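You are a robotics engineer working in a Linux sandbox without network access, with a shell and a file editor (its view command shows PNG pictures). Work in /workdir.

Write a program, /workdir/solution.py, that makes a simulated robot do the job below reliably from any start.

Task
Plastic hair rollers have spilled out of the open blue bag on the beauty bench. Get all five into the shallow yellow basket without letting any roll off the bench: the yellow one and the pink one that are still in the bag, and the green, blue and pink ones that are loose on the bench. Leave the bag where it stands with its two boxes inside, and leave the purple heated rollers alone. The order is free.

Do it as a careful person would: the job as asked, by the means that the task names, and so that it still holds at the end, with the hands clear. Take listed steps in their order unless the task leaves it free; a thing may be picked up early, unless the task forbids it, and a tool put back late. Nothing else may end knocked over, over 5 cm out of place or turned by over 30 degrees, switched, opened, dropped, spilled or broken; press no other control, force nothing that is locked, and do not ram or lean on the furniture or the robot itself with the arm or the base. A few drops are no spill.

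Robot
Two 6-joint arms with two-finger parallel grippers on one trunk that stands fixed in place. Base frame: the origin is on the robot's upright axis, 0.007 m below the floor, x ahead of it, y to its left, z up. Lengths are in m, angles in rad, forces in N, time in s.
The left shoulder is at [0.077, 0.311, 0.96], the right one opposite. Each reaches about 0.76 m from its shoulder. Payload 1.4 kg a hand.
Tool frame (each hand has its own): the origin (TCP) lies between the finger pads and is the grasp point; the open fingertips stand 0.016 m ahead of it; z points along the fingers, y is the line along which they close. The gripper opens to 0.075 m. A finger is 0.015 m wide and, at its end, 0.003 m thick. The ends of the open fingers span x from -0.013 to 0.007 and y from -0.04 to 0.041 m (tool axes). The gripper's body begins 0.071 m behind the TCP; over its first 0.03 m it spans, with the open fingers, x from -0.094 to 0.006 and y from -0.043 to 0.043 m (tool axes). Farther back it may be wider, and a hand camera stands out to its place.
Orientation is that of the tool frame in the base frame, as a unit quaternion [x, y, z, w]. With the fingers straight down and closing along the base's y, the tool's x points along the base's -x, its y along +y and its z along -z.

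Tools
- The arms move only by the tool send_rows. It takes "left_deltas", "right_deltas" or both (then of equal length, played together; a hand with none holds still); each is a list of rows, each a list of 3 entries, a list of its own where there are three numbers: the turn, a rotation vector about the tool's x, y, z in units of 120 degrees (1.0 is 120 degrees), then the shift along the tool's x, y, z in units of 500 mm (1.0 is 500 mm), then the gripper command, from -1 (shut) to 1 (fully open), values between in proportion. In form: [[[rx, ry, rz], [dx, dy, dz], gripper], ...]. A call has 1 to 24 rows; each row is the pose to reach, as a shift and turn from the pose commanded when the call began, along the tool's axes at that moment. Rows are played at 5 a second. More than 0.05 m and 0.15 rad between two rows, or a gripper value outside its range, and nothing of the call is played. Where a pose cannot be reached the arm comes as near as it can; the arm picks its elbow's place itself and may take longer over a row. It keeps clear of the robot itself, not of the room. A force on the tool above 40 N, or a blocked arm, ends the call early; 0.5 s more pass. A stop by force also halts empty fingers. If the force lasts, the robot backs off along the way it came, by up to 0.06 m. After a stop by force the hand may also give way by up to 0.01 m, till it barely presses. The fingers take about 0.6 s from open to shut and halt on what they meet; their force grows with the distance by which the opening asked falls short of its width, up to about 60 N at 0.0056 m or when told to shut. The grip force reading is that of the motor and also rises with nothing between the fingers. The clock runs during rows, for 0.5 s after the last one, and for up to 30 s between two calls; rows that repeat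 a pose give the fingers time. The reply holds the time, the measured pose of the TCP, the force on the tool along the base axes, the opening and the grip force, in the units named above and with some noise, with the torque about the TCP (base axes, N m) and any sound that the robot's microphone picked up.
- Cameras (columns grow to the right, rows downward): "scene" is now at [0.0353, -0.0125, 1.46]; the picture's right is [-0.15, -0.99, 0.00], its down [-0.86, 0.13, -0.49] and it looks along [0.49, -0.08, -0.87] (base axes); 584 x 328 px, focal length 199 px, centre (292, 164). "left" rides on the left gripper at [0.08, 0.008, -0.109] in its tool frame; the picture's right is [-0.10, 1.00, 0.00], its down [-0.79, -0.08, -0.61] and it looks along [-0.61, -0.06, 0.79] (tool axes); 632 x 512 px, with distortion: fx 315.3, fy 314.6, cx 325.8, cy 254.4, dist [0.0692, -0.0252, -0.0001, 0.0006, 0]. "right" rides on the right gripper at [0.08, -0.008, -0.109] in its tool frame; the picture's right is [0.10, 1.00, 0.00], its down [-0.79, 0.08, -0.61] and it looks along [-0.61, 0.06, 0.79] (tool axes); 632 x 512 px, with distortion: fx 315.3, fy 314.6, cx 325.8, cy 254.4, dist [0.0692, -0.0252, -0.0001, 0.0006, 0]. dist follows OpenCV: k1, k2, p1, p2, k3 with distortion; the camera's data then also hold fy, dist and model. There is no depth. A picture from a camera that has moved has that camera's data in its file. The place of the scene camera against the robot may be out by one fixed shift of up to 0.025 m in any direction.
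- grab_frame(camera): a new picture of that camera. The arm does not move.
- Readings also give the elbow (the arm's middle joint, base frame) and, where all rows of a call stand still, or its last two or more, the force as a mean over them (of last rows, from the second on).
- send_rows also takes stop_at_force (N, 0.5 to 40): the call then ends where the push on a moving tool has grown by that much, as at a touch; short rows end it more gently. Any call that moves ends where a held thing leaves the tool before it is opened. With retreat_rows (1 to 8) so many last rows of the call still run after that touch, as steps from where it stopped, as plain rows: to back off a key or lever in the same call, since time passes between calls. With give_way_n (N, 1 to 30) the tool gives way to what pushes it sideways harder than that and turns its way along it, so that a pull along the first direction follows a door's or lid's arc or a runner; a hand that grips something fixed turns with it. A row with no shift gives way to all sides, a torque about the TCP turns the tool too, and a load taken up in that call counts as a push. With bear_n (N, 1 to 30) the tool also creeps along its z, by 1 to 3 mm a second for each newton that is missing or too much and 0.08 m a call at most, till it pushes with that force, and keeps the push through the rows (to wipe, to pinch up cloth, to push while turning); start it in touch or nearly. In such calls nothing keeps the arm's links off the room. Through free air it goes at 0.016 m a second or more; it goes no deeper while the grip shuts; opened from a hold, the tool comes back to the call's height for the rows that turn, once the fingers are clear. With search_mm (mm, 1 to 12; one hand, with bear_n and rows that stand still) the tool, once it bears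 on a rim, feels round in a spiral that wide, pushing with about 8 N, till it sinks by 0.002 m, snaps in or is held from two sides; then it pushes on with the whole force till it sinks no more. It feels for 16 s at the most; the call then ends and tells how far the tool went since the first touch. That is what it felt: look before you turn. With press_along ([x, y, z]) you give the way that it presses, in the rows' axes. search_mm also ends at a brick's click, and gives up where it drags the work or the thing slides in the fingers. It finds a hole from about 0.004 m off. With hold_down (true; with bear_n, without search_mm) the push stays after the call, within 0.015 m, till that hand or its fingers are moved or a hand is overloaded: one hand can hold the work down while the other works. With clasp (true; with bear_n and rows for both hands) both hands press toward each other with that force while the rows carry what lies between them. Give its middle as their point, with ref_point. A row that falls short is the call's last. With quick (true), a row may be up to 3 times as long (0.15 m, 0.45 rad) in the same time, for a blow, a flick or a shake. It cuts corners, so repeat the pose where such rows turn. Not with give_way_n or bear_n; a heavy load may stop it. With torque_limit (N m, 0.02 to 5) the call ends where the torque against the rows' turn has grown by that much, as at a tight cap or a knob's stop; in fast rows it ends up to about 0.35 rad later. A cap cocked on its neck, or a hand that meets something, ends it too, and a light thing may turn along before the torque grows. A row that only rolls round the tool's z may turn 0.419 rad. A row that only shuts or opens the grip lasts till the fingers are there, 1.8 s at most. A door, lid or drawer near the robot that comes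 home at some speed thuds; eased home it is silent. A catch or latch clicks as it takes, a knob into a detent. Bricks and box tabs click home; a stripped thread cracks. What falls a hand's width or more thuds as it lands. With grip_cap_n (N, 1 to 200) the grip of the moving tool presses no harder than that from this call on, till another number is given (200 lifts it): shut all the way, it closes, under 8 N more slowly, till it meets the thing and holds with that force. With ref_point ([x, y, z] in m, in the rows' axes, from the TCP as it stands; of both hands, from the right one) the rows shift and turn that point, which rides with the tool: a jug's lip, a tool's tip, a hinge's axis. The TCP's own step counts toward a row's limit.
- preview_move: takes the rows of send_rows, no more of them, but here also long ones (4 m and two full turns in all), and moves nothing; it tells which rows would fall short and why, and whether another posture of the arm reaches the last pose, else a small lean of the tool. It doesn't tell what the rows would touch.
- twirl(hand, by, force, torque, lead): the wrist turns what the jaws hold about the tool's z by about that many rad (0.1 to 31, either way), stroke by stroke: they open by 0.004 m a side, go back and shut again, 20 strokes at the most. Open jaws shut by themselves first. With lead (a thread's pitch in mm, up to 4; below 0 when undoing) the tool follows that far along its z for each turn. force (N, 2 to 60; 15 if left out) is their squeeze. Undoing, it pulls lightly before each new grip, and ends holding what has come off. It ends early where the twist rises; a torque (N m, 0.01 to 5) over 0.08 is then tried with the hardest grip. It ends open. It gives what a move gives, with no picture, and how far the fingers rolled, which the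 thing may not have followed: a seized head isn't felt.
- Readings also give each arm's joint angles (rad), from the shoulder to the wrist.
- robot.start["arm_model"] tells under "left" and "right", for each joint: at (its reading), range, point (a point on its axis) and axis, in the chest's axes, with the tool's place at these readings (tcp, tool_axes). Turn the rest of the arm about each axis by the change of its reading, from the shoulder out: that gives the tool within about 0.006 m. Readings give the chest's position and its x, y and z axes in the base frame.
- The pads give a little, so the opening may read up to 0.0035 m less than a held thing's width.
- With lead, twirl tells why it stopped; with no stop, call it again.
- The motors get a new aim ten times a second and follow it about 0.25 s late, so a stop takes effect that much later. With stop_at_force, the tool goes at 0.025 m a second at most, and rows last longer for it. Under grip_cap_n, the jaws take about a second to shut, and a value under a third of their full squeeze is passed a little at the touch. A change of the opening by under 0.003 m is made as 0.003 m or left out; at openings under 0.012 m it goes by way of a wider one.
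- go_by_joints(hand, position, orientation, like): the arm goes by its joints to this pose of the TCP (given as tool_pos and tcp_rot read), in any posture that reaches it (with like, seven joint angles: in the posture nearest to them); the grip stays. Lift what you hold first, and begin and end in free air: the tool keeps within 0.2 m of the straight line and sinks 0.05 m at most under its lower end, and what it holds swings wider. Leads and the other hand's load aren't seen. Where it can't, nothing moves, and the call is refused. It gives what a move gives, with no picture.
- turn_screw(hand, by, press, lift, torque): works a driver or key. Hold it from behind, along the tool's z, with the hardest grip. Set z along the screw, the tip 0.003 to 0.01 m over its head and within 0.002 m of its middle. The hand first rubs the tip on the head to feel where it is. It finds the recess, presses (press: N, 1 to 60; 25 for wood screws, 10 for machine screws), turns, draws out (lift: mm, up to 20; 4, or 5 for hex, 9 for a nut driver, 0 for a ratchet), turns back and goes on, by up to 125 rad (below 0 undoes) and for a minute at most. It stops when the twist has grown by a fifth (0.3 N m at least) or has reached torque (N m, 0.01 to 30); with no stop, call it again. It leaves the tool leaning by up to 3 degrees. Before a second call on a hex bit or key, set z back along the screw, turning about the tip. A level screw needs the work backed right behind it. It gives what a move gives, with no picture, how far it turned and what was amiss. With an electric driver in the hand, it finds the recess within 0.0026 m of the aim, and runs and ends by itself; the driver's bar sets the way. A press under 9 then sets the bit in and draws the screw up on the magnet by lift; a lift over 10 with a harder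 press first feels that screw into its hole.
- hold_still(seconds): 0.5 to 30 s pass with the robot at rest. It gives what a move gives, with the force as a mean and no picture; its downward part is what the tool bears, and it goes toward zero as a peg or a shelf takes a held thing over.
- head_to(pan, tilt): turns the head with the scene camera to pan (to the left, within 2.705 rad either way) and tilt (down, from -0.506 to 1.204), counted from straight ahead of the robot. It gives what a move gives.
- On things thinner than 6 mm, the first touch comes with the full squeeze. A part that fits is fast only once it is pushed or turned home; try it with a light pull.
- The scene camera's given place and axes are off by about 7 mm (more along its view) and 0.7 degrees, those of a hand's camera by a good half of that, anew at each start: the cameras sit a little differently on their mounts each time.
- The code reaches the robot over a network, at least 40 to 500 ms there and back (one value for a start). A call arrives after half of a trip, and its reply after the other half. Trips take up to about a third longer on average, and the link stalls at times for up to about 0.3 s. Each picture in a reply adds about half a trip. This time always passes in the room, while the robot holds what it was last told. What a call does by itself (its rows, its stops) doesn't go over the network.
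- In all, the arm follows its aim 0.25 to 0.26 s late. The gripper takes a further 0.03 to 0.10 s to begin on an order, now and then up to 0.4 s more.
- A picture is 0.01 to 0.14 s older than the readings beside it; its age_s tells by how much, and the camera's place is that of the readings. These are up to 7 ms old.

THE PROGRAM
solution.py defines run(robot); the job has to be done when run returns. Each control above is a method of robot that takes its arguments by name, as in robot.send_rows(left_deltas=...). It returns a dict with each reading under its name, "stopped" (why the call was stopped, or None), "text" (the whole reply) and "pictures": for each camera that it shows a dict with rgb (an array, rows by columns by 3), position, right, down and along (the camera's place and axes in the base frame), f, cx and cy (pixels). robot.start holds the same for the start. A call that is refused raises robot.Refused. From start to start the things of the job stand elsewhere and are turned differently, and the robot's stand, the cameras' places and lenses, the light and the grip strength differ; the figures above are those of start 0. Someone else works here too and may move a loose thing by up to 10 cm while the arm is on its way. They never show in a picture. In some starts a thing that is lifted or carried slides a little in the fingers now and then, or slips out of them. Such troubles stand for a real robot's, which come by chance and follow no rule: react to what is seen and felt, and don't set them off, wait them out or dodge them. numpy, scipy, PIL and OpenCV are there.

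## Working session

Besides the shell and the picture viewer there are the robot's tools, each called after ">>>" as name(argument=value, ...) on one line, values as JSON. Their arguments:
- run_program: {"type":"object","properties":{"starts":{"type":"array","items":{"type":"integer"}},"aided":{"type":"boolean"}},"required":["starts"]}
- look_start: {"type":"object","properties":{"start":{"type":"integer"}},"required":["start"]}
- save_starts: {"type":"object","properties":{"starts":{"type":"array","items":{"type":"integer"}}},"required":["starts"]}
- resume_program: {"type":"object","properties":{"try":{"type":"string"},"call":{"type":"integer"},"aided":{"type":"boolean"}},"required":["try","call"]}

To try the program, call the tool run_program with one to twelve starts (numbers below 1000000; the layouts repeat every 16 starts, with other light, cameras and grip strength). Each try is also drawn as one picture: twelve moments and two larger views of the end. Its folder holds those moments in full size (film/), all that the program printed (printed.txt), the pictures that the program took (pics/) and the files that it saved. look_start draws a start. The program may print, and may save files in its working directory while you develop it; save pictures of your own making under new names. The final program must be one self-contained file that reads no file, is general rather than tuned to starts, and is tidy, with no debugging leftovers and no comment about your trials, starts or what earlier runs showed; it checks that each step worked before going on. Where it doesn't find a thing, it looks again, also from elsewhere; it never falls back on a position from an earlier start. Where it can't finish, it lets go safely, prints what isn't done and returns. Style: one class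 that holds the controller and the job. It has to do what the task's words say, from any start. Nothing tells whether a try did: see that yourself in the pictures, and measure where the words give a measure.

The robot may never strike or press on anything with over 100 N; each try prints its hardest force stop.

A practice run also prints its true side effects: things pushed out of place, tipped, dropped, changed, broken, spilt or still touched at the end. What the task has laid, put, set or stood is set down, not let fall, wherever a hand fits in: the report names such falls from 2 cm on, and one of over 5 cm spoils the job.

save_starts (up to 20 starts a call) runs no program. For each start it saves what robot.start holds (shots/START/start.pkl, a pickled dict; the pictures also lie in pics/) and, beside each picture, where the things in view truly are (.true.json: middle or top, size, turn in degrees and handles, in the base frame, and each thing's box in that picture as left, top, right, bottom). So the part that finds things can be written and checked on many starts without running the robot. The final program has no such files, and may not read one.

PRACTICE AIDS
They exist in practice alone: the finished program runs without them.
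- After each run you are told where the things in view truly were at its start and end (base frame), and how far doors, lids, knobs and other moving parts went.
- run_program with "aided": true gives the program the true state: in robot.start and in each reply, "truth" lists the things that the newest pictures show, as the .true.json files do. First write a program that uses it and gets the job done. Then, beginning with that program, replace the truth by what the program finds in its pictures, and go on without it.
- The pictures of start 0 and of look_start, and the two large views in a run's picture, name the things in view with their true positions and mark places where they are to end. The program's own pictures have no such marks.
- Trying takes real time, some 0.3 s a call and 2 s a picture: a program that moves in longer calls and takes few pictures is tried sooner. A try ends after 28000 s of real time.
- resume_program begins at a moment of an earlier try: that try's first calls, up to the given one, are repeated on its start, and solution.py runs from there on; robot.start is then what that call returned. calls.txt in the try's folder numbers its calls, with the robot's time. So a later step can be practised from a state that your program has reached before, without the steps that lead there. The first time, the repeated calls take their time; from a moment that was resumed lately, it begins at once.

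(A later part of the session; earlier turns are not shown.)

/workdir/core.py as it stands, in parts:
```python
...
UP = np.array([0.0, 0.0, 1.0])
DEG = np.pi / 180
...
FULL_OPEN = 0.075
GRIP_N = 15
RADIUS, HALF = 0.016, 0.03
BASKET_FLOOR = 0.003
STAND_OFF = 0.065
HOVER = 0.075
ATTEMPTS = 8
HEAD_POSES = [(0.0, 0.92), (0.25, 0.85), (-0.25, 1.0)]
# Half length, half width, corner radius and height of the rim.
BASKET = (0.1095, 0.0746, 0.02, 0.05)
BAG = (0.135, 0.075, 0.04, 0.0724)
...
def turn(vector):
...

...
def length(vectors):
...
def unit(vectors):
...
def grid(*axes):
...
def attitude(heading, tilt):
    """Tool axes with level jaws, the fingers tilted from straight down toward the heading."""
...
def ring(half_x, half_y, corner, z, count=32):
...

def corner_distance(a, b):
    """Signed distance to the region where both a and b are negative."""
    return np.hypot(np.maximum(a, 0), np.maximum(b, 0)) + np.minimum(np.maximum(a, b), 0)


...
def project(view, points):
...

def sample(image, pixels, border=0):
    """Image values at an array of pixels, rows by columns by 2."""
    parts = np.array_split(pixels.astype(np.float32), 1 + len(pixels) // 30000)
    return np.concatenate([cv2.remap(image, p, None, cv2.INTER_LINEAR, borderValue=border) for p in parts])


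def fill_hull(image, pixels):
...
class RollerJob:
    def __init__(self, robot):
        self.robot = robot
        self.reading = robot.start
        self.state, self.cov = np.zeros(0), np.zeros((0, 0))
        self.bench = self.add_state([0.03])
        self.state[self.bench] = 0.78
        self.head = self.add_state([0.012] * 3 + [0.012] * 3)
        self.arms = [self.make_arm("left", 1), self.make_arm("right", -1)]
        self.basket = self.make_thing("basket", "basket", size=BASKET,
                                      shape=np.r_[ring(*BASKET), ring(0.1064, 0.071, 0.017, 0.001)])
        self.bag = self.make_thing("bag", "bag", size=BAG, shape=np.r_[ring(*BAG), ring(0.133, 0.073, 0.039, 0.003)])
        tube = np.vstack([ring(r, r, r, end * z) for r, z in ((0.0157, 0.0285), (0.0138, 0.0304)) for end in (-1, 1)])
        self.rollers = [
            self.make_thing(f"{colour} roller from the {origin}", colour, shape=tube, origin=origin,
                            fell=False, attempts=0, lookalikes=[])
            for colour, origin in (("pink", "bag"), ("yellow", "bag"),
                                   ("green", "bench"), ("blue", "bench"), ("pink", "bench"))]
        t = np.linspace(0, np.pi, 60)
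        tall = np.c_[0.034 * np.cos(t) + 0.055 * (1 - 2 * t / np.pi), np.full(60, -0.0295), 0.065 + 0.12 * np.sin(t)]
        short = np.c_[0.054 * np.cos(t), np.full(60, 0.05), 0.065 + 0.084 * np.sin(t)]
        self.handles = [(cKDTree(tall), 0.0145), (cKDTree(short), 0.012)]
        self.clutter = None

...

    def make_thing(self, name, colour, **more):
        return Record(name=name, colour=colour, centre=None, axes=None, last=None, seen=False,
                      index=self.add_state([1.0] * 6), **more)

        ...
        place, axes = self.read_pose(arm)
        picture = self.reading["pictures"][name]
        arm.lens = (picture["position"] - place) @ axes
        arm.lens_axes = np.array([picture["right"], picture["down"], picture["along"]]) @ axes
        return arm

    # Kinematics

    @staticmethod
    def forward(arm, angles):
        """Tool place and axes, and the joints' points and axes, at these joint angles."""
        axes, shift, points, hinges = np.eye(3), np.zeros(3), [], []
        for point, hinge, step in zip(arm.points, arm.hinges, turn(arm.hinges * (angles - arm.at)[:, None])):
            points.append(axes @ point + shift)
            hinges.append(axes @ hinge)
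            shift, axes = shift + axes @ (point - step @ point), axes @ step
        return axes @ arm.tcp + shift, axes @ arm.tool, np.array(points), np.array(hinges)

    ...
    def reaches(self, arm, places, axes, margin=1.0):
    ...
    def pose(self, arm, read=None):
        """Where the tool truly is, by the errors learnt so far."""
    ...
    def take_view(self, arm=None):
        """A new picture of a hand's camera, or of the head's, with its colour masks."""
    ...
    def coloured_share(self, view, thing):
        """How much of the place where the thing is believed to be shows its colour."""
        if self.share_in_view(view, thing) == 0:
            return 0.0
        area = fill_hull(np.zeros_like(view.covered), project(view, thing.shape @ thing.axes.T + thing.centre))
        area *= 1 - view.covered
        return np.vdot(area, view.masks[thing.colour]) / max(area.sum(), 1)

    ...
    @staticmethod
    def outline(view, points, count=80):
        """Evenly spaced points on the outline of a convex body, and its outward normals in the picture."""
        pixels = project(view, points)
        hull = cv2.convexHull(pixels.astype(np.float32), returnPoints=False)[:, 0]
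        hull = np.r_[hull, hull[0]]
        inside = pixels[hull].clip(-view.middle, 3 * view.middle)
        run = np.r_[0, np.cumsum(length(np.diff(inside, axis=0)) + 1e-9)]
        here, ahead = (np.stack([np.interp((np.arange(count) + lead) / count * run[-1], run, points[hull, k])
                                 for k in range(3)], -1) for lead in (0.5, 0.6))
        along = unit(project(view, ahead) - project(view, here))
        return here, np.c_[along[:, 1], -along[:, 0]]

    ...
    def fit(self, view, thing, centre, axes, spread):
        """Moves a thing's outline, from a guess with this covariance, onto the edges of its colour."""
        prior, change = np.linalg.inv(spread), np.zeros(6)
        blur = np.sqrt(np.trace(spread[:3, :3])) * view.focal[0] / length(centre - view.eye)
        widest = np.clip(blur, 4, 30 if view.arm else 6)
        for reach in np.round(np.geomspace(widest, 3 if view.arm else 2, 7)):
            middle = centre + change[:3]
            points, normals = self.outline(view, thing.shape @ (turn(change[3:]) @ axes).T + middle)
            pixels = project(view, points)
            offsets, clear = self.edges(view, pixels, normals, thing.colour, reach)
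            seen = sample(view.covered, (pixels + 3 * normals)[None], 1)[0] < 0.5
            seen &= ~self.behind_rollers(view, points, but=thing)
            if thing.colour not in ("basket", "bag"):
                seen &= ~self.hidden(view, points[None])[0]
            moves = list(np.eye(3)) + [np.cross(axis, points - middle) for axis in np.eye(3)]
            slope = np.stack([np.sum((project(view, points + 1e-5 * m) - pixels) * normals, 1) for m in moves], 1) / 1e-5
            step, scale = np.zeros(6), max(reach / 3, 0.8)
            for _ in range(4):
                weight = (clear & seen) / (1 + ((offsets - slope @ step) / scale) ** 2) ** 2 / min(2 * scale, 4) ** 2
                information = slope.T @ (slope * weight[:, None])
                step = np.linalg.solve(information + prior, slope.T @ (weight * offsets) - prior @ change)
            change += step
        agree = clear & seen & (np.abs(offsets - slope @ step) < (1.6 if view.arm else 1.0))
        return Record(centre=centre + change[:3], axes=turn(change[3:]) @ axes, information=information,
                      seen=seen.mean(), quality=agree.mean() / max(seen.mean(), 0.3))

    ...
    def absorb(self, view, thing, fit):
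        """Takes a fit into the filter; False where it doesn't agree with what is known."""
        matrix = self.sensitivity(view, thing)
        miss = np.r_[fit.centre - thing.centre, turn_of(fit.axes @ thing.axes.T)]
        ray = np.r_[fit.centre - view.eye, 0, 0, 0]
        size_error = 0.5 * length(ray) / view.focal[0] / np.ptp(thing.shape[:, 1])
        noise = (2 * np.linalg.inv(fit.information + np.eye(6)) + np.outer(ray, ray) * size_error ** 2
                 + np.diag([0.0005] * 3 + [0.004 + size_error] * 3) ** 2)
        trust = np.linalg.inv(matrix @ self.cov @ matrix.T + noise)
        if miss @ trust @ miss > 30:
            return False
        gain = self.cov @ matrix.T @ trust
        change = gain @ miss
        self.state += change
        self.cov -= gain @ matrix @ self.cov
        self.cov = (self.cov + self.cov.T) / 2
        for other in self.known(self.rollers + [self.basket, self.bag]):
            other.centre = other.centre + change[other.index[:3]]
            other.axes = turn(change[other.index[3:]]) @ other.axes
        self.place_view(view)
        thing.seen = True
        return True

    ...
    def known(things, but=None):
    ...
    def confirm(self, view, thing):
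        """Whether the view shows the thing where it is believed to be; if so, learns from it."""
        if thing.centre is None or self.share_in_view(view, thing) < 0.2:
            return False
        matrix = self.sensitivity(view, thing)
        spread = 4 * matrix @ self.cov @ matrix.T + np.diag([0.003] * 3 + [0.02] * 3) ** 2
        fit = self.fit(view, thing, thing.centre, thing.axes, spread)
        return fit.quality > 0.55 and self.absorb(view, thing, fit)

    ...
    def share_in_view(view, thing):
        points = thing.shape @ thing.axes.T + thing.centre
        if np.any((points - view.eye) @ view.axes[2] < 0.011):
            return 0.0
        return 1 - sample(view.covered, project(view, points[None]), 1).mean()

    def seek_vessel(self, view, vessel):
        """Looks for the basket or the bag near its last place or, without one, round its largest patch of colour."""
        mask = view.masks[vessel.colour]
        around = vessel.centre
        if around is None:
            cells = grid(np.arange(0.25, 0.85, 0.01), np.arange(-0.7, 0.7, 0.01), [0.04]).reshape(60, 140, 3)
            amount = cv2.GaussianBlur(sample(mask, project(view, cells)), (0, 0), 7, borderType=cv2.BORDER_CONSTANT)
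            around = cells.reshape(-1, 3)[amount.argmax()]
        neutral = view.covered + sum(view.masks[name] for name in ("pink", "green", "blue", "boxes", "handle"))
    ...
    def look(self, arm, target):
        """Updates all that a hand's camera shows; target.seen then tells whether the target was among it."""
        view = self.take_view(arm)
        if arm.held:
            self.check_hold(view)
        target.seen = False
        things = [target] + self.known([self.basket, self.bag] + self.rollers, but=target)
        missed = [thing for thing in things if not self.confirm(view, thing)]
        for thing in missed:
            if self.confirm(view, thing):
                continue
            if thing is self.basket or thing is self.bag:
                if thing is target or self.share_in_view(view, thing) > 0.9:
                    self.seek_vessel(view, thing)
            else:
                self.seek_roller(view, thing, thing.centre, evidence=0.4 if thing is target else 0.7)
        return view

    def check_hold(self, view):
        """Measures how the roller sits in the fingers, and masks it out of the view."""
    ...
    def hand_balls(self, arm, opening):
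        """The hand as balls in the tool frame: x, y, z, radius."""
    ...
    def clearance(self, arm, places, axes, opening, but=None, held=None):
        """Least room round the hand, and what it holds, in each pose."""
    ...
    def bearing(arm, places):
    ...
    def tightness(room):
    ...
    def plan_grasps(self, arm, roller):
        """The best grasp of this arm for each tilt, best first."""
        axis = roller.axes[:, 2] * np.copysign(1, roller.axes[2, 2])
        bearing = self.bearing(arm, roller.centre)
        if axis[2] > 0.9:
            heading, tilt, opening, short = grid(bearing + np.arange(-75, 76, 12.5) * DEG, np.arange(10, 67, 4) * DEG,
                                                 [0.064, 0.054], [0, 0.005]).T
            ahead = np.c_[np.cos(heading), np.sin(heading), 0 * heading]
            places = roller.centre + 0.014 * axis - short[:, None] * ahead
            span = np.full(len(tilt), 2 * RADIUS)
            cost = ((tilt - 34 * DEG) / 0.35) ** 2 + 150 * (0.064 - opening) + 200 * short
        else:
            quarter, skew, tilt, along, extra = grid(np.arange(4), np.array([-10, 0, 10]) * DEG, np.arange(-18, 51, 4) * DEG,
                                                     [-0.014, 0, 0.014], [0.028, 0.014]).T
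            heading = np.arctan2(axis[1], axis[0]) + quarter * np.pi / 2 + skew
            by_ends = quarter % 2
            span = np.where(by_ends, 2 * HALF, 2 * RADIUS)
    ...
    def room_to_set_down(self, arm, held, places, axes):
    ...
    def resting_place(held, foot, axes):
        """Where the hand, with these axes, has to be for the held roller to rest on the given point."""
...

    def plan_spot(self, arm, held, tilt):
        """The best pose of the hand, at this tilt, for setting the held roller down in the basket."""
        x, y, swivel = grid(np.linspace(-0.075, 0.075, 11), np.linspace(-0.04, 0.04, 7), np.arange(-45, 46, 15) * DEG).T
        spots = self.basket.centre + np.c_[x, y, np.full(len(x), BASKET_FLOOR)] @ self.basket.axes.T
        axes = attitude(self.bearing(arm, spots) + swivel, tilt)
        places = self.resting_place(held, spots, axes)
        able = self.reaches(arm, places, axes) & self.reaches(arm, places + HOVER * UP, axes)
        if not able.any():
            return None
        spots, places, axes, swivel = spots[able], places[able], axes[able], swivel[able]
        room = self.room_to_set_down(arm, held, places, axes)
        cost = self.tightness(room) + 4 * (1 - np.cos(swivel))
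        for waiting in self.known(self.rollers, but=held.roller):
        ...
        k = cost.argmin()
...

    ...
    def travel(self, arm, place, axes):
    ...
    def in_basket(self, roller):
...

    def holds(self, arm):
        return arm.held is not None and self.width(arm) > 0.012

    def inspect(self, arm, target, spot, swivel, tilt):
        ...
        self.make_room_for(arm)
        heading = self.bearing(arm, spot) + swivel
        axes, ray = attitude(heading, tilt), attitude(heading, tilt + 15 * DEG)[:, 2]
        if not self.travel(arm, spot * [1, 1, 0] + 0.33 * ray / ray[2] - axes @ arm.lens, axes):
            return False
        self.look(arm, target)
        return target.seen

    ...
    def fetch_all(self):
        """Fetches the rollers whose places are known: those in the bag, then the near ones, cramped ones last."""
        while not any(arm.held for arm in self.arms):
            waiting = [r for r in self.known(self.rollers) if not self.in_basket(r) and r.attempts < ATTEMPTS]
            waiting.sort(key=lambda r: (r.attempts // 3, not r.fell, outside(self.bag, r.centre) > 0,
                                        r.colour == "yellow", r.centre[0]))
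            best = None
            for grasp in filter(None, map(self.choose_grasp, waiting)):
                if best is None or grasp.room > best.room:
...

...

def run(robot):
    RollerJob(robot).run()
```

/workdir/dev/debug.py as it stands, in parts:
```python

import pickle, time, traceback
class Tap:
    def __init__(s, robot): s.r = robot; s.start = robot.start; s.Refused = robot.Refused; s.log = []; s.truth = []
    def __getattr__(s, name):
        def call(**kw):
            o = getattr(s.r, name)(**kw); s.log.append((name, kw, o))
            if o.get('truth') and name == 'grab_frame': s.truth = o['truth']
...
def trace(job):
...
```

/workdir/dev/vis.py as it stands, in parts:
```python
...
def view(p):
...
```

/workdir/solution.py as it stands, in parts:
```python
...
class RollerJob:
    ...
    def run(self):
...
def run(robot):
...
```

```bash
cd /workdir && cat > dev/ev.py <<'E'
import sys,pickle,glob,numpy as np
# true roller positions over time (distinct resting places)
for d in sorted(glob.glob(sys.argv[1])):
    st,log=pickle.load(open(d+'/log.pkl','rb')); seen=[]; print(d)
    for i,(n,k,o) in enumerate([('grab_frame',{},st)]+log):
        if n!='grab_frame': rd=o; continue
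        if i==0: rd=st
        for t in o.get('truth') or []:
            if t['name']=='hair roller':
                c=np.array(t['centre'])
                if any(rd[a+'_finger_force']>5 and np.linalg.norm(c-rd[a+'_tool_pos'])<0.05 for a in('left','right')): continue
                if all(np.linalg.norm(c-p)>0.012 for p in seen): seen.append(c); print(f' {i}:',np.round(c*1000).astype(int).tolist(),end='')
    print()
E
python3 dev/ev.py 'runs/006_*'; grep -h "check_hold" runs/006_*/printed.txt | awk '{print $6,$8}' | tr -d '[],' | awk '{a=int($1/3)*3; b=int($2/3)*3; c[a" "b]++} END{for(k in c) print k, c[k]}' | sort -n | tr '\n' ';'; du -sh runs
```

```text
runs/006_start0
 0: [572, 121, 817] 0: [737, 103, 817] 0: [630, 301, 817] 0: [583, -195, 885] 0: [587, -388, 901] 21: [572, -42, 821] 37: [518, -47, 821] 54: [531, 6, 821] 77: [622, 0, 821] 129: [564, 16, 821]
runs/006_start1
 0: [410, 346, 804] 0: [539, 301, 804] 0: [441, 403, 804] 0: [502, -47, 872] 0: [510, -239, 888] 35: [516, 138, 808] 59: [409, 90, 808] 79: [466, 152, 808] 93: [422, 153, 808] 109: [516, 193, 808]
runs/006_start13
 0: [553, 236, 814] 0: [701, 346, 814] 0: [679, 299, 814] 0: [613, -90, 882] 0: [606, -282, 898] 133: [573, 62, 818] 152: [633, 90, 818] 167: [572, 103, 818] 378: [621, -81, 882] 468: [540, 48, 818] 503: [656, -72, 867]
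runs/006_start2
 0: [442, 347, 808] 0: [535, 205, 808] 0: [607, 416, 808] 0: [517, -70, 876] 0: [515, -262, 891] 127: [532, 86, 812] 235: [458, 341, 808] 698: [546, 200, 808] 875: [621, 412, 808] 985: [468, 331, 808]
runs/006_start4
 0: [416, 202, 809] 0: [564, 288, 809] 0: [477, 290, 809] 0: [502, -74, 877] 0: [521, -266, 893] 133: [514, 80, 813] 162: [462, 101, 813] 195: [407, 93, 813] 210: [524, 135, 813] 226: [444, 43, 813]
runs/006_start5
 0: [569, 181, 814] 0: [687, 235, 814] 0: [573, 259, 814] 0: [574, -152, 882] 4: [555, -343, 898] 24: [552, 29, 818] 42: [496, 38, 818] 72: [607, 48, 818] 87: [547, 71, 818]
runs/006_start7
 0: [568, 262, 804] 0: [582, 194, 804] 0: [470, 306, 804] 0: [499, -131, 872] 0: [484, -322, 888] 96: [523, 29, 808] 110: [457, 28, 808] 128: [417, 52, 808] 145: [469, 81, 808] 163: [413, 92, 808]
runs/006_start8
 0: [558, 255, 816] 0: [596, 188, 816] 0: [674, 198, 816] 0: [614, -139, 884] 0: [614, -331, 900] 22: [607, -8, 820] 55: [618, 82, 820] 77: [673, 85, 820] 261: [689, 190, 816] 461: [595, 176, 816] 527: [670, -5, 820]
-3 15 9;-3 18 1;0 9 11;3 12 2;3 6 59;3 9 78;6 12 27;6 3 20;6 6 49;6 9 138;9 12 33;9 21 1;9 3 14;9 6 63;9 9 115;12 12 1;12 3 1;12 6 50;12 9 71;15 12 4;15 6 10;15 9 2;1.9G	runs
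```

```bash
cd /workdir && grep -E "choose_|put_back|fetch|set_jaws 0.000" runs/006_start13/printed.txt | cut -c1-150 | uniq -f3 | awk '!/choose_spot/ || ++n%5==1' | head -40; echo; grep -E "choose_|put_back|fetch" runs/006_start5/printed.txt | cut -c1-150 | head -32
```

```text
[4 t8.1 cpu0.2] choose_grasp == pink roller from the bag right head -18 tilt 42 open 0.064 off [-0.0, 0.0, 14.0] room 12.1
[6 t14.5 cpu0.1] fetch pink roller from the bag False
[6 t14.5 cpu0.3] choose_grasp == pink roller from the bag left head -48 tilt 58 open 0.064 off [-0.0, -0.0, 14.0] room 14.2
[9 t23.7 cpu0.2] fetch pink roller from the bag False
[9 t23.7 cpu0.3] choose_grasp == pink roller from the bag left head -36 tilt 54 open 0.064 off [-0.0, -0.0, 14.0] room 14.3
[18 t38.3 cpu0.0] set_jaws 0.000 -> 0.0307 10.3N
[19 t39.8 cpu0.1] choose_spot [45.0, 0.0, 3.0] head -51 tilt 54 room 13.8
[45 t82.3 cpu0.0] put_back True
[46 t82.3 cpu2.7] fetch pink roller from the bag False
[46 t82.3 cpu0.3] choose_grasp == pink roller from the bag left head -36 tilt 54 open 0.064 off [0.2, -0.2, 14.0] room 14.7
[53 t92.9 cpu0.0] set_jaws 0.000 -> 0.0301 12.7N
[54 t94.4 cpu0.1] choose_spot [45.0, -0.0, 3.0] head -51 tilt 54 room 14.1
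[81 t137.6 cpu0.0] put_back True
[82 t137.6 cpu2.6] fetch pink roller from the bag False
[82 t137.6 cpu0.3] choose_grasp == pink roller from the bag left head -48 tilt 58 open 0.064 off [0.0, -0.0, 14.0] room 14.7
[89 t148.1 cpu0.0] set_jaws 0.000 -> 0.031 13.5N
[98 t162.0 cpu0.1] choose_spot [45.0, 0.0, 3.0] head -51 tilt 58 room 13.1
[116 t192.6 cpu0.0] put_back True
[117 t192.6 cpu2.7] fetch pink roller from the bag False
[117 t192.6 cpu0.2] choose_grasp == yellow roller from the bag right head 26 tilt 46 open 0.064 off [-0.2, -0.0, 14.0] room 18.7
[125 t211.7 cpu0.0] set_jaws 0.000 -> 0.031 14.6N
[133 t225.9 cpu0.9] fetch yellow roller from the bag True
[133 t225.9 cpu0.5] choose_grasp == green roller from the bench left head -8 tilt 42 open 0.064 off [-0.0, 0.0, 14.0] room 15.6
[143 t247.6 cpu0.0] set_jaws 0.000 -> 0.0306 13.2N
[152 t259.7 cpu1.0] fetch green roller from the bench True
[152 t259.7 cpu0.7] choose_grasp == blue roller from the bench left head 24 tilt 38 open 0.064 off [-4.5, -2.0, 14.0] room 11.7
[158 t271.1 cpu0.0] set_jaws 0.000 -> 0.0294 9.2N
[167 t285.1 cpu0.5] fetch blue roller from the bench True
[167 t285.1 cpu0.6] choose_grasp == pink roller from the bench left head 3 tilt 54 open 0.064 off [0.1, 0.0, 14.0] room 24.1
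[174 t297.9 cpu0.0] set_jaws 0.000 -> 0.0307 12.0N
[175 t299.3 cpu0.3] choose_spot [45.0, -13.3, 3.0] head -53 tilt 54 room 5.7
[201 t344.3 cpu0.0] put_back True
[202 t344.3 cpu3.9] fetch pink roller from the bench False
[202 t344.3 cpu0.6] choose_grasp == pink roller from the bench left head 3 tilt 54 open 0.064 off [-0.2, -0.1, 14.0] room 25.7
[209 t355.2 cpu0.0] set_jaws 0.000 -> 0.0307 13.1N
[210 t356.7 cpu0.3] choose_spot [45.0, -13.3, 3.0] head -53 tilt 54 room 5.9
[237 t403.0 cpu0.0] put_back True
[238 t403.0 cpu3.8] fetch pink roller from the bench False
[238 t403.0 cpu0.6] choose_grasp == pink roller from the bench left head 3 tilt 54 open 0.064 off [-0.3, -0.0, 14.0] room 25.2
[246 t415.0 cpu0.0] set_jaws 0.000 -> 0.0307 13.5N

[4 t9.2 cpu0.2] choose_grasp == pink roller from the bag right head -23 tilt 38 open 0.064 off [-0.0, -0.0, 14.0] room 14.1
[6 t16.5 cpu0.1] fetch pink roller from the bag False
[6 t16.5 cpu0.2] choose_grasp == pink roller from the bag right head -36 tilt 38 open 0.064 off [-0.0, -0.0, 14.0] room 14.9
[14 t33.9 cpu0.0] choose_spot [15.0, 13.3, 3.0] head 32 tilt 38 room 18.2
[24 t51.3 cpu0.6] fetch pink roller from the bag True
[24 t51.3 cpu0.2] choose_grasp == yellow roller from the bag right head 31 tilt 38 open 0.064 off [-0.0, -0.0, 14.0] room 16.1
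[26 t57.8 cpu0.3] fetch yellow roller from the bag False
[26 t57.8 cpu0.2] choose_grasp == yellow roller from the bag right head 19 tilt 38 open 0.064 off [-0.0, -0.0, 14.0] room 16.9
[35 t75.0 cpu0.0] choose_spot [75.0, 13.3, 3.0] head -9 tilt 38 room 12.5
[42 t90.5 cpu0.7] fetch yellow roller from the bag True
[42 t90.5 cpu0.3] choose_grasp == green roller from the bench left head -14 tilt 34 open 0.064 off [0.0, -0.0, 14.0] room 16.0
[45 t101.9 cpu0.1] fetch green roller from the bench False
[45 t101.9 cpu0.4] choose_grasp == green roller from the bench left head -14 tilt 34 open 0.064 off [0.0, -0.0, 14.0] room 15.2
[52 t117.8 cpu0.1] choose_spot [-30.0, 0.0, 3.0] head -11 tilt 40 room 13.5
[56 t124.8 cpu0.1] choose_spot [-45.0, -13.3, 3.0] head -25 tilt 40 room 15.8
[60 t133.1 cpu0.1] choose_spot [-45.0, -13.3, 3.0] head -25 tilt 40 room 16.1
[64 t141.3 cpu0.1] choose_spot [-30.0, -13.3, 3.0] head -10 tilt 38 room 13.4
[72 t156.5 cpu1.9] fetch green roller from the bench True
[72 t156.5 cpu0.5] choose_grasp == blue roller from the bench left head -31 tilt 42 open 0.064 off [-0.0, 0.0, 14.0] room 16.3
[80 t173.7 cpu0.1] choose_spot [30.0, -26.7, 3.0] head -71 tilt 42 room 11.1
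[87 t186.2 cpu0.8] fetch blue roller from the bench True
[87 t186.2 cpu0.5] choose_grasp == pink roller from the bench left head -7 tilt 50 open 0.064 off [0.0, -0.0, 14.0] room 28.0
[96 t205.3 cpu0.3] choose_spot [-60.0, 13.3, 3.0] head -57 tilt 50 room 4.5
[100 t213.8 cpu0.3] choose_spot [-60.0, 13.3, 3.0] head -57 tilt 50 room 4.8
[104 t222.5 cpu0.3] choose_spot [-60.0, 13.3, 3.0] head -57 tilt 50 room 4.8
[108 t231.2 cpu0.3] choose_spot [-60.0, 13.3, 3.0] head -57 tilt 50 room 4.7
[112 t240.1 cpu0.3] choose_spot [-60.0, 13.3, 3.0] head -57 tilt 50 room 4.8
[122 t262.9 cpu0.0] put_back True
[123 t262.9 cpu3.7] fetch pink roller from the bench False
[123 t262.9 cpu0.6] choose_grasp == pink roller from the bench left head -7 tilt 50 open 0.064 off [-0.2, -0.0, 14.0] room 28.0
[130 t277.6 cpu0.3] choose_spot [-75.0, -26.7, 3.0] head -8 tilt 50 room 4.1
[134 t285.2 cpu0.3] choose_spot [-75.0, -26.7, 3.0] head -8 tilt 50 room 4.3
```

```bash
cd /workdir && awk -F'[[ ]' '$2>=470 && $2<=504' runs/006_start13/printed.txt | cut -c1-170 | grep -v "seek_vessel" | tail -32; df -h . | tail -1
```

```text
[484 t821.1 cpu0.0] follow True [[458, 169, 256], [658, 51, 116], [658, 51, 116]] miss [-1.1, 3.2, 14.7] F [-8.4, 2.2, -0.6] w 0.0294
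[485 t821.1 cpu0.0] check_hold None [6.0, -0.5, 5.1] axis [0.02 0.   1.  ]
[485 t821.1 cpu0.2] look left False basket [613.3, 64.8, -0.2] az1.00 err[-3.7, -10.2] | green:1.00 bench 0.7883
[486 t824.2 cpu0.0] follow True [[656, 55, 131], [452, 168, 267], [452, 168, 267]] miss [4.5, 1.3, -12.3] F [1.4, 0.7, -2.5] w 0.0294
[487 t824.2 cpu0.0] check_hold None [6.0, -0.4, 5.2] axis [ 0.46 -0.13  0.88]
[487 t824.2 cpu0.2] look left True basket [613.3, 64.8, -0.2] az1.00 err[-3.7, -10.2] | basket:0.92 blue:0.98 pink:0.97 bench 0.7883
[487 t824.2 cpu0.5] choose_spot [45.0, -13.3, 3.0] head -53 tilt 54 room 2.8
[488 t827.8 cpu0.0] follow True [[458, 168, 254], [658, 51, 116], [658, 51, 116]] miss [0.7, -0.9, 15.6] F [-15.6, 4.1, -2.2] w 0.0294
[489 t827.8 cpu0.0] check_hold None [6.0, -0.4, 5.2] axis [-0.01  0.02  1.  ]
[489 t827.8 cpu0.2] look left False basket [613.3, 64.8, -0.2] az1.00 err[-3.7, -10.2] | bag:0.57 green:0.83 bench 0.7883
[490 t831.1 cpu0.0] follow True [[658, 51, 132], [452, 168, 267], [452, 168, 267]] miss [3.8, 2.0, -10.4] F [-0.6, 0.7, -2.5] w 0.0294
[491 t831.1 cpu0.0] check_hold None [6.0, -0.5, 5.2] axis [ 0.47 -0.13  0.88]
[491 t831.1 cpu0.1] look left True basket [613.3, 64.8, -0.2] az1.00 err[-3.7, -10.2] | basket:0.93 yellow:0.63 blue:0.98 pink:0.97 bench 0.7883
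[491 t831.1 cpu0.6] choose_spot [45.0, -13.3, 3.0] head -53 tilt 54 room 2.8
[492 t835.0 cpu0.0] follow True [[457, 169, 256], [658, 51, 116], [658, 51, 116]] miss [1.0, 0.7, 15.9] F [-10.4, 2.9, -0.2] w 0.0294
[493 t835.0 cpu0.0] check_hold None [6.0, -0.5, 5.2] axis [-0.01  0.02  1.  ]
[493 t835.0 cpu0.2] look left False basket [613.3, 64.8, -0.2] az1.00 err[-3.7, -10.2] | green:0.83 bag:0.57 bench 0.7883
[494 t838.3 cpu0.0] follow True [[658, 53, 132], [452, 168, 267], [452, 168, 267]] miss [4.6, 1.8, -11.1] F [4.1, 0.5, -0.2] w 0.0293
[495 t838.3 cpu0.0] check_hold None [6.0, -0.5, 5.2] axis [ 0.46 -0.13  0.88]
[495 t838.3 cpu0.1] look left True basket [613.3, 64.8, -0.2] az1.00 err[-3.7, -10.2] | basket:0.96 yellow:0.62 blue:0.98 pink:0.92 bench 0.7883
[496 t841.3 cpu0.0] follow True [[458, 169, 256], [571, -56, 173], [571, -56, 173]] miss [-2.4, 3.5, 11.4] F [-6.5, 5.3, -1.8] w 0.0293
[497 t843.9 cpu0.0] follow True [[616, -87, 116]] miss [3.6, -2.6, 4.9] F [-14.6, 9.5, -1.3] w 0.0293
[498 t844.9 cpu0.0] follow True [[616, -87, 116]] miss [0.0, -0.1, -5.9] F [3.6, -3.4, 0.3] w 0.0293
[499 t846.1 cpu0.0] follow True [[616, -87, 116]] miss [-1.1, 0.6, -6.7] F [0.3, 0.0, -0.9] w 0.0293
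[500 t847.2 cpu0.0] follow True [[616, -87, 108]] miss [0.7, -0.1, 0.8] F [7.5, -3.8, 1.2] w 0.0293
[501 t848.7 cpu0.0] set_jaws 0.060 -> 0.0603 0.0N
[502 t850.8 cpu0.0] follow True [[617, -88, 184]] miss [-3.7, 5.1, 0.8] F [1.0, -0.7, -0.8] w 0.0603
[502 t850.8 cpu0.0] put_back True
[503 t850.8 cpu0.2] look left False pink roller from the b [617.1, -88.3, 101.3] az1.00 err[-38.9, -16.3, 22.6] |  bench 0.7883
[503 t850.8 cpu5.2] fetch pink roller from the bag False
[503 t850.8 cpu1.0] choose_grasp == pink roller from the bag left head -35 tilt 54 open 0.064 off [-3.9, 2.9, 14.0] room 14.9
[504 t853.5 cpu0.0] follow True [[613, -82, 185], [567, -53, 180], [567, -53, 180]] miss [-2.1, -1.4, 1.7] F [9.2, -5.7, 1.7] w 0.0643
/dev/vda        252G  3.5G   78G   5% /
```

```bash
cd /workdir && ls runs/006_start13 && cp solution.py dev/sol6.py && cat > dev/snap.py <<'E'
# replay a run with the code that made it; store the job's state before each look
import sys,pickle,glob,copy,importlib.util
from multiprocessing import Pool
spec=importlib.util.spec_from_file_location('s',sys.argv[1]); S=importlib.util.module_from_spec(spec); spec.loader.exec_module(S)
class Done(BaseException): pass
class Replay:
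    Refused=KeyError
    def __init__(s,st,log): s.start=st; s.log=log; s.i=0
    def __getattr__(s,n):
        def f(**k):
            if s.i>=min(len(s.log),260) or s.log[s.i][0]!=n: raise Done
            s.i+=1; return s.log[s.i-1][2]
        return f
def go(d):
    st,log=pickle.load(open(d+'/log.pkl','rb')); r=Replay(st,log); job=S.RollerJob(r); snaps=[]
    tv=job.take_view
    def take(arm=None):
        s=copy.deepcopy({k:v for k,v in job.__dict__.items() if k not in('robot','take_view','clutter')}); s['clutter']=job.clutter
        v=tv(arm); snaps.append((r.i,arm and arm.name,s,log[r.i-1][2])); return v
    job.take_view=take
    try: job.run()
    except Done: pass
    pickle.dump(snaps,open(d+'/snaps.pkl','wb')); print(d,r.i,len(log),len(snaps))
Pool(4).map(go,sorted(glob.glob(sys.argv[2])))
E
nproc; OMP_NUM_THREADS=1 python3 dev/snap.py dev/sol6.py 'runs/006_*'
```

```text
calls.txt
film
film.png
log.pkl
pics
printed.txt
solution.py
2
runs/006_start2 260 1195 96
All five rollers are in the basket.
runs/006_start7 165 165 50
All five rollers are in the basket.
runs/006_start0 131 131 39
All five rollers are in the basket.
runs/006_start4 231 231 78
runs/006_start13 260 521 88
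runs/006_start8 260 540 86
All five rollers are in the basket.
runs/006_start1 114 114 33
runs/006_start5 260 388 90
```

```bash
cd /workdir && cat > dev/ed.py <<'E'
s=open('/workdir/core.py').read()
def rep(a,b):
    global s
    assert s.count(a)>=1,a
    s=s.replace(a,b)
def between(a,b,new):
    global s
    i=s.index(a); j=s.index(b,i); s=s[:i]+new+s[j:]
def save():
    open('/workdir/core.py','w').write(s); open('/workdir/solution.py','w').write(s+open('/workdir/dev/debug.py').read())
E
python3 - <<'E'
d=open('dev/debug.py').read()
d=d.replace("import pickle, time, traceback\n","import pickle, time, traceback, contextlib\n")
d=d[:d.index("def run(robot):")]+'''def run(robot):
    tap = Tap(robot)
    with open('trace.txt', 'w') as f, contextlib.redirect_stdout(f):
        try:
            job = RollerJob(tap); trace(job); job.run()
        except Exception:
            print(traceback.format_exc())
        finally:
            pickle.dump((robot.start, tap.log), open('log.pkl', 'wb'))
    L = open('trace.txt').read().splitlines()
    print('\\n'.join([l[:120] for l in L if 'STOP' in l][:4] + L[-1:]))
'''
d=d.replace("            o = getattr(s.r, name)(**kw);","            if len(s.log) > 330: raise RuntimeError('too many calls')\n            o = getattr(s.r, name)(**kw);")
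open('dev/debug.py','w').write(d)
import sys; sys.path.insert(0,'dev')
from ed import *
rep('''def corner_distance(''','''def rim(half_x, half_y, corner, z):
    """A rounded rectangle with points along its straight sides too."""
    along = np.linspace(-0.8, 0.8, 7)
    return np.r_[ring(half_x, half_y, corner, z, 24), grid(along * (half_x - corner), [-half_y, half_y], [z]),
                 grid([-half_x, half_x], along * (half_y - corner), [z])]


def corner_distance(''')
rep('np.r_[ring(*BASKET), ring(0.1064','np.r_[rim(*BASKET), rim(0.1064')
rep('np.r_[ring(*BAG), ring(0.133','np.r_[rim(*BAG), rim(0.133')
rep('''def sample(''','''def in_front(view, points):
    return points[unit(points - view.eye) @ view.axes[2] > 0.25]


def sample(''')
between('        if self.share_in_view(view, thing) == 0:','        area *= 1','''        if self.share_in_view(view, thing) == 0:
            return 0.0
        points = in_front(view, thing.shape @ thing.axes.T + thing.centre)
        area = fill_hull(np.zeros_like(view.covered), project(view, points))
''')
rep('def outline(view, points, count=80):','def outline(view, points, count=120):')
rep('''            points, normals = self.outline(view, thing.shape @ (turn(change[3:]) @ axes).T + middle)
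''','''            body = in_front(view, thing.shape @ (turn(change[3:]) @ axes).T + middle)
            if len(body) < 8:
                return Record(seen=0.0, quality=0.0)
            points, normals = self.outline(view, body)
''')
rep('noise = (2 * np.linalg','noise = (3 * np.linalg')
rep('''            if thing.colour not in ("basket", "bag"):
''','''            if not thing.size:
''')
rep('''quality=agree.mean() / max(seen.mean(), 0.3))''','''quality=agree.mean() / max(seen.mean(), 0.12 if thing.size else 0.3))''')
rep('''def make_thing(self, name, colour, **more):
        return Record(name=name, colour=colour, centre''','''def make_thing(self, name, colour, size=None, **more):
        return Record(name=name, colour=colour, size=size, centre''')
rep('if thing is self.basket or thing is self.bag:','if thing.size:')
between('''        points = thing.shape @ thing.axes.T + thing.centre
        if np.any(''','    def seek_vessel','''        points = in_front(view, thing.shape @ thing.axes.T + thing.centre)
        if len(points) == 0:
            return 0.0
        return np.sum(1 - sample(view.covered, project(view, points[None]), 1)) / len(thing.shape)

''')
rep('self.share_in_view(view, thing) < 0.2','self.share_in_view(view, thing) < 0.1')
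rep('''np.diag([0.0005] * 3 + [0.004 + size_error] * 3) ** 2)''','''np.diag([0.0005] * 3 + [0.004 + size_error] * 3) ** 2) / fit.seen''')
save()
E
cat > dev/t6.py <<'E'
import sys,pickle,glob; sys.path.insert(0,'.'); sys.path.insert(0,'dev')
from solution import *
from mont import mont
class One:
    def __init__(s,o): s.o=o
    def grab_frame(s,camera): return s.o
def load(sn):
    j=RollerJob.__new__(RollerJob); j.__dict__.update(sn[2]); j.robot=One(sn[3])
    for r in j.rollers: r.size=None
    j.basket.shape=np.r_[rim(*BASKET), rim(0.1064, 0.071, 0.017, 0.001)]; j.bag.shape=np.r_[rim(*BAG), rim(0.133, 0.073, 0.039, 0.003)]
    return j,next((a for a in j.arms if a.name==sn[1]),None)
def draw(j,v,things):
    im=(v.rgb.clip(0,1)*255).astype(np.uint8).copy()
    for t in j.known(things):
        b=in_front(v,t.shape@t.axes.T+t.centre)
        if len(b)>8:
            for p in project(v,j.outline(v,b)[0]): cv2.circle(im,tuple(int(x) for x in p),1,(255,255,255),-1)
    return im
if __name__=='__main__':
  ims=[]
  for d in sorted(glob.glob('runs/006_*')):
    out=[];n=0
    for sn in pickle.load(open(d+'/snaps.pkl','rb')):
        j,arm=load(sn)
        if arm and arm.held and j.pose(arm)[0][2]<0.16:
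            v=j.take_view(arm); j.check_hold(v); fs=[]; f0=j.fit
            j.fit=lambda *a:(fs.append(f0(*a)),fs[-1])[1]
            ok=j.confirm(v,j.basket)
            if not ok:
                out.append(f'{sn[0]}:v{j.share_in_view(v,j.basket):.2f} c{j.coloured_share(v,j.basket):.2f}'+(f' s{fs[0].seen:.2f} q{fs[0].quality:.2f}' if fs else ''))
                if len(out)%7==1: ims.append(draw(j,v,[j.basket]+j.rollers))
            else: n+=1
    print(d,n,len(out),out[::4])
  for i,im in enumerate(ims[:12]): cv2.imwrite(f'/tmp/m{i:02d}.png',im[...,::-1])
E
rm -f /tmp/m*.png; python3 dev/t6.py; python3 dev/mont.py dev/a.png 4 0.55 /tmp/m*.png
```

```text
runs/006_start0 11 0 []
runs/006_start1 9 0 []
runs/006_start13 31 0 []
runs/006_start2 36 0 []
runs/006_start4 27 0 []
runs/006_start5 32 0 []
runs/006_start7 15 0 []
runs/006_start8 29 0 []Traceback (most recent call last):
  File "/workdir/dev/mont.py", line 14, in <module>
    mont(sys.argv[4:],sys.argv[1],int(sys.argv[2]),float(sys.argv[3]))
    ~~~~^^^^^^^^^^^^^^^^^^^^^^^^^^^^^^^^^^^^^^^^^^^^^^^^^^^^^^^^^^^^^^
  File "/workdir/dev/mont.py", line 4, in mont
    ims=[Image.open(f).convert('RGB') if isinstance(f,str) else Image.fromarray(f) for f in files]
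         ~~~~~~~~~~^^^
    fp = builtins.open(filename, "rb")
FileNotFoundError: [Errno 2] No such file or directory: '/tmp/m*.png'
```

View /workdir/dev/a.png

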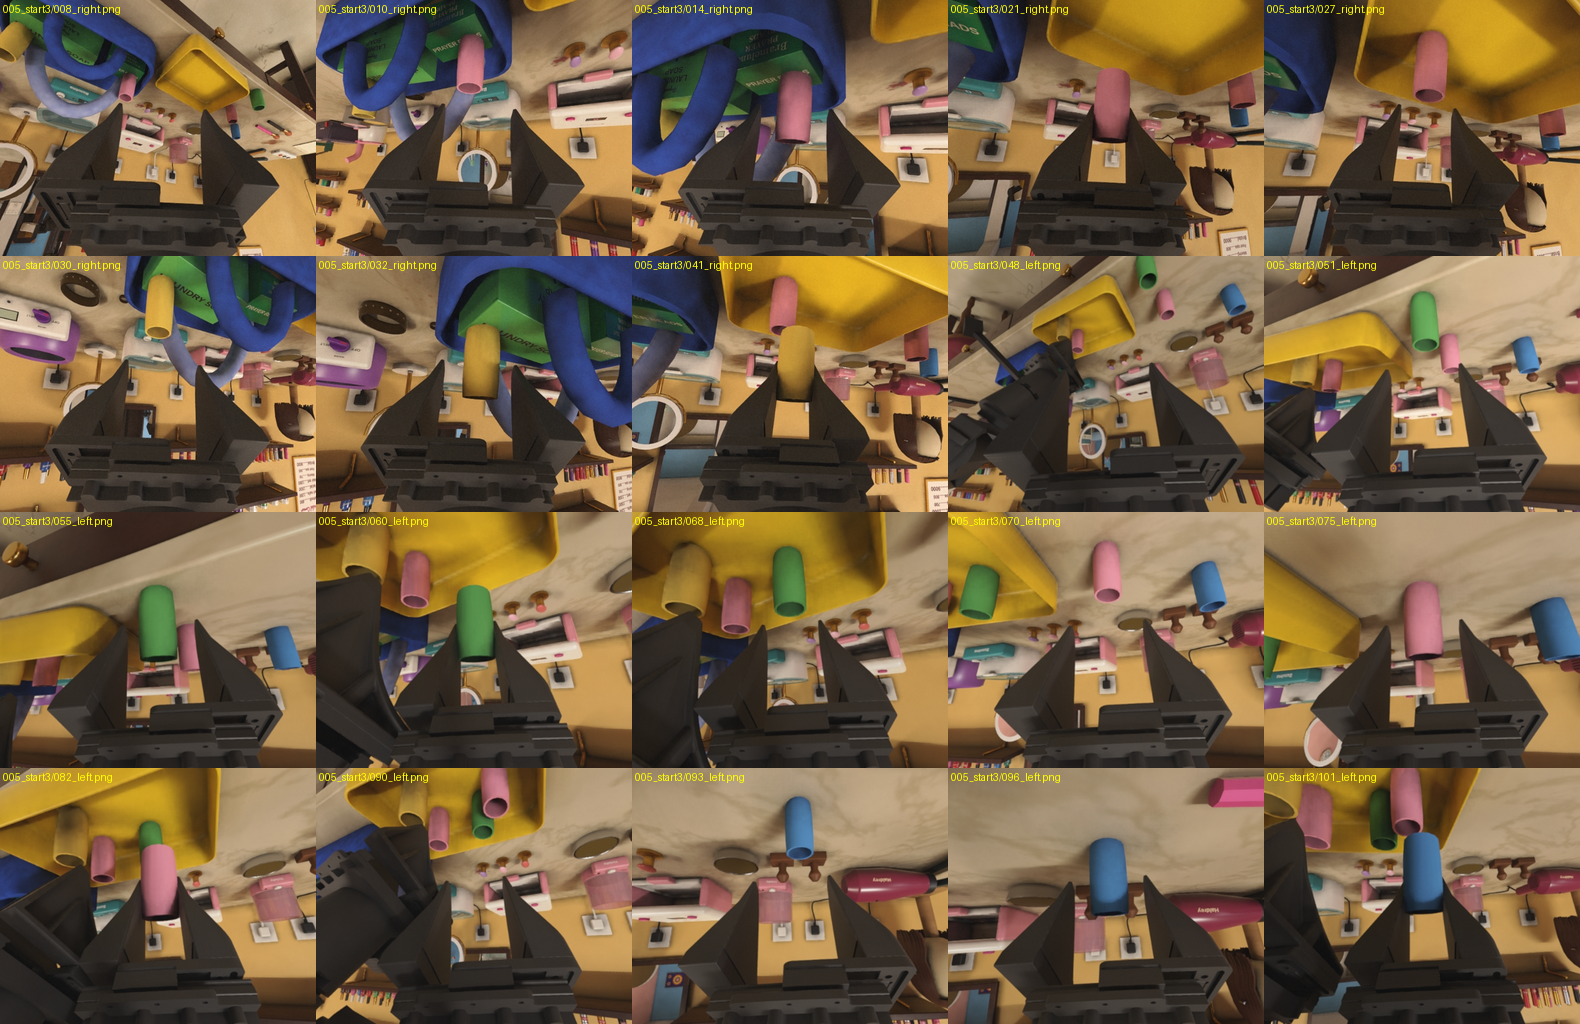

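```bash
cd /workdir && python3 - <<'E'
import sys; sys.path.insert(0,'dev')
from ed import *
rep('HEAD_POSES =','SPOT_XS, SPOT_YS = np.linspace(-0.072, 0.072, 11), np.linspace(-0.037, 0.037, 7)\nHEAD_POSES =')
between('    def plan_spot(','    @staticmethod\n    def interpolate','''    def spot_options(self, arm, held, tilt):
        """The poses of the hand, at this tilt, that set the held roller down on a spot of the basket."""
        local = grid(SPOT_XS, SPOT_YS, [BASKET_FLOOR])
        feet = self.basket.centre + local @ self.basket.axes.T
        spot, swivel = grid(np.arange(len(feet)), np.arange(-45, 46, 15)).T
        axes = attitude(self.bearing(arm, feet[spot]) + swivel * DEG, tilt)
        places = self.resting_place(held, feet[spot], axes)
        able = self.reaches(arm, places, axes) & self.reaches(arm, places + HOVER * UP, axes)
        if not able.any():
            return None
        spot, swivel, places, axes = spot[able], swivel[able], places[able], axes[able]
        room = self.room_to_set_down(arm, held, places, axes)
        return Record(feet=feet, spot=spot, local=local[spot], places=places, axes=axes, room=room,
                      cost=self.tightness(room) + 3 * (1 - np.cos(swivel * DEG)))

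    def likely_hold(self, roller):
        """The arm, hold and tilt with which a waiting roller will probably be carried."""
        arm = min(self.arms, key=lambda a: length(a.base - roller.centre))
        tilts = np.arange(34, 63, 4) * DEG
        axes = attitude(self.bearing(arm, roller.centre), tilts)
        k = np.argmax(self.reaches(arm, np.tile(roller.centre, (len(tilts), 1)), axes))
        return arm, Record(roller=roller, centre=-GRIP_HEIGHT * axes[k, 2], axes=axes[k].T, span=2 * RADIUS), tilts[k]

    def burdens(self):
        """For each spot of the basket: how cramped a roller on it leaves those that are still to come."""
        total, load = np.zeros(1), np.zeros((1, len(SPOT_XS) * len(SPOT_YS)))
        for roller in reversed(self.waiting()):
            arm, held, tilt = self.likely_hold(roller)
            options = self.spot_options(arm, held, tilt)
            if options is None:
                continue
            balls = np.r_[self.hand_balls(arm, held.span + 0.016), [[*held.centre, RADIUS]]]
            above = options.places[0, 2] + balls[:, :3] @ options.axes[0, 2] - 2 * HALF - BASKET_FLOOR
            low = above - balls[:, 3] < 0.02
            points = options.places[:, None, :2] + balls[low, :3] @ options.axes[:, :2].transpose(0, 2, 1)
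            level = length(points[:, None] - options.feet[:, None, :2]) - RADIUS
            beside = self.tightness(np.min(corner_distance(level, above[low]) - balls[low, 3], -1))
            cost = total[:, None] + options.cost + load[:, options.spot]
            blocked = 1 - np.exp(-load / 4) @ np.exp(-beside / 4).T / load.shape[1]
            plan, pose = np.unravel_index(np.argsort(cost + 6 * blocked, axis=None)[:3000], cost.shape)
            total, load = cost[plan, pose], load[plan] + beside[pose]
        return np.min(total[:, None] + load, 0)

    def choose_spot(self, arm):
        """A spot for the held roller, which should stand or lie there as flat as there is room for."""
        burdens = self.burdens()
        burdens = np.minimum(burdens - burdens.min(), 12)
        tilts = np.arange(-10, 69, 2) * DEG
        lean = np.arccos(np.abs(attitude(0, tilts)[:, 2] @ arm.held.axes[:, 2]).clip(0, 1))
        wobble = np.minimum(np.minimum(lean, np.pi / 2 - lean) / (4 * DEG), 4) ** 2
        best, least, tried = None, np.inf, []
        for k in np.argsort(wobble):
            if wobble[k] + 1 < least and all(abs(k - j) > 2 for j in tried):
                tried.append(k)
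                options = self.spot_options(arm, arm.held, tilts[k])
                if options is None:
                    continue
                cost = np.where(options.room > 0, wobble[k] + options.cost + burdens[options.spot], np.inf)
                if cost.min() < least:
                    least, j = cost.min(), cost.argmin()
                    best = Record(local=options.local[j], axes=options.axes[j], room=options.room[j])
        return best

    def choose_grasp(self, roller):
        """The best grasp, of either arm, from which the roller can also be set down in the basket."""
        grasps = [grasp for arm in self.arms for grasp in self.plan_grasps(arm, roller)]
        for grasp in grasps:
            grasp.cost += 30 * length(roller.centre[:2] - grasp.arm.base[:2]) ** 2
        best, least = None, np.inf
        for grasp in sorted(grasps, key=lambda g: g.cost):
            if grasp.cost + 1 < least:
                held = Record(roller=roller, centre=-grasp.offset @ grasp.axes, axes=grasp.axes.T @ roller.axes,
                              span=grasp.span)
                options = self.spot_options(grasp.arm, held, grasp.tilt)
                cost = grasp.cost + (min(options.cost.min(), 20) if options else 20)
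                if cost < least:
                    best, least = grasp, cost
        return best

''')
rep('roller.centre + 0.014 * axis','roller.centre + GRIP_HEIGHT * axis')
rep('GRIP_N = 15\n','GRIP_N = 15\nGRIP_HEIGHT = 0.014\n')
rep('BASKET_FLOOR = 0.003\n','BASKET_FLOOR = 0.004\n')
between('''        axes, ray = attitude(heading, tilt)''','''        self.look(arm, target)
        return target.seen''','''        tilts = tilt + np.arange(0, 44, 4) * DEG
        axes, rays = attitude(heading, tilts), attitude(heading, tilts + 13 * DEG)[:, :, 2]
        places = spot * [1, 1, 0] + 0.33 * rays / rays[:, 2:] - axes @ arm.lens
        able = self.reaches(arm, places, axes) & (self.clearance(arm, places, axes, FULL_OPEN, held=arm.held) > 0.02)
        if not (able.any() and self.travel(arm, places[able][0], axes[able][0])):
            return False
''')
rep('''    def holds(self''','''    def waiting(self):
        """The rollers still to be fetched whose places are known: fallen ones, those in the bag, then near to far."""
        rollers = [r for r in self.known(self.rollers) if not self.in_basket(r) and r.attempts < ATTEMPTS]
        return sorted(rollers, key=lambda r: (r.attempts // 3, not r.fell, r.origin != "bag", r.colour == "yellow",
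                                              min(length(r.centre - arm.base) for arm in self.arms)))

    def holds(self''')
between('''            waiting = [r for r in self.known''','''            best = None
''','')
rep('map(self.choose_grasp, waiting)','map(self.choose_grasp, self.waiting())')
rep('''"""Fetches the rollers whose places are known: those in the bag, then the near ones, cramped ones last."""''','''"""Fetches the waiting rollers in turn, cramped ones last, till one of them has to be looked for."""''')
save()
E
cat > dev/t7.py <<'E'
# dry run of the planner from the first head look
import sys; sys.path.insert(0,'dev')
from t6 import *
def dry(j):
    out=[]
    for _ in range(5):
        t=time.process_time(); best=None
        for g in filter(None,map(j.choose_grasp,j.waiting())):
            if best is None or g.room>best.room: best=g
            if best.room>0.008: break
        if best is None: out.append('NOGRASP'); break
        g=best; r=g.roller; arm=g.arm
        arm.held=Record(roller=r,centre=-g.offset@g.axes,axes=g.axes.T@r.axes,span=g.span); r.centre=None
        s=j.choose_spot(arm); arm.held=None
        if s is None: out.append('NOSPOT'); break
        r.centre=j.basket.centre+j.basket.axes@s.local+HALF*UP; r.axes=np.eye(3)
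        out.append(f'{r.colour[0]}{arm.name[0]} t{g.tilt/DEG:.0f}/{np.degrees(np.arccos(-s.axes[2,2])):.0f} g{g.room*1e3:.0f} s{s.room*1e3:.0f} {time.process_time()-t:.1f}s')
    return ' | '.join(out)
if __name__=='__main__':
  for d in sorted(glob.glob('runs/006_*')):
    j,arm=load(pickle.load(open(d+'/snaps.pkl','rb'))[2]); print(d[9:],dry(j))
E
python3 dev/t7.py
```

```text
start0 pr t34/40 g14 s13 1.2s | yr t42/42 g19 s12 1.0s | gl t34/34 g28 s12 0.5s | bl t42/42 g28 s16 0.7s | pl t62/56 g3 s12 0.5s
start1 pl t34/34 g15 s14 2.4s | yr t42/42 g14 s14 1.7s | gl t34/34 g15 s16 1.6s | bl t34/34 g26 s14 1.1s | pl t34/34 g25 s13 0.8s
start13 pr t50/50 g12 s6 0.7s | yr t50/50 g18 s7 0.8s | gl t34/34 g21 s14 0.7s | bl t46/46 g15 s8 1.1s | pl t46/46 g28 s10 0.6s
start2 pr t42/42 g13 s12 1.9s | yr t38/38 g15 s12 1.6s | gl t34/34 g28 s15 1.4s | pl t34/34 g17 s9 1.0s | bl t34/34 g28 s18 0.4s
start4 pr t38/38 g14 s14 2.3s | yr t34/34 g17 s14 1.7s | gl t38/38 g13 s17 1.6s | bl t34/34 g28 s13 1.1s | pl t34/34 g28 s15 0.8s
start5 pr t38/38 g15 s16 1.0s | yr t38/38 g16 s11 0.8s | bl t34/34 g16 s13 0.7s | gl t38/44 g17 s5 0.8s | pl t42/42 g28 s11 0.5s
start7 pr t38/38 g13 s18 2.3s | yr t34/34 g18 s14 1.6s | bl t34/34 g28 s12 1.2s | gl t34/34 g16 s14 0.8s | pl t34/34 g28 s14 0.4s
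start8 pr t50/50 g14 s18 0.2s | yr t54/60 g20 s12 0.3s | gl t34/34 g15 s9 0.4s | pl t42/42 g15 s9 0.5s | bl t58/58 g14 s7 0.4s
```

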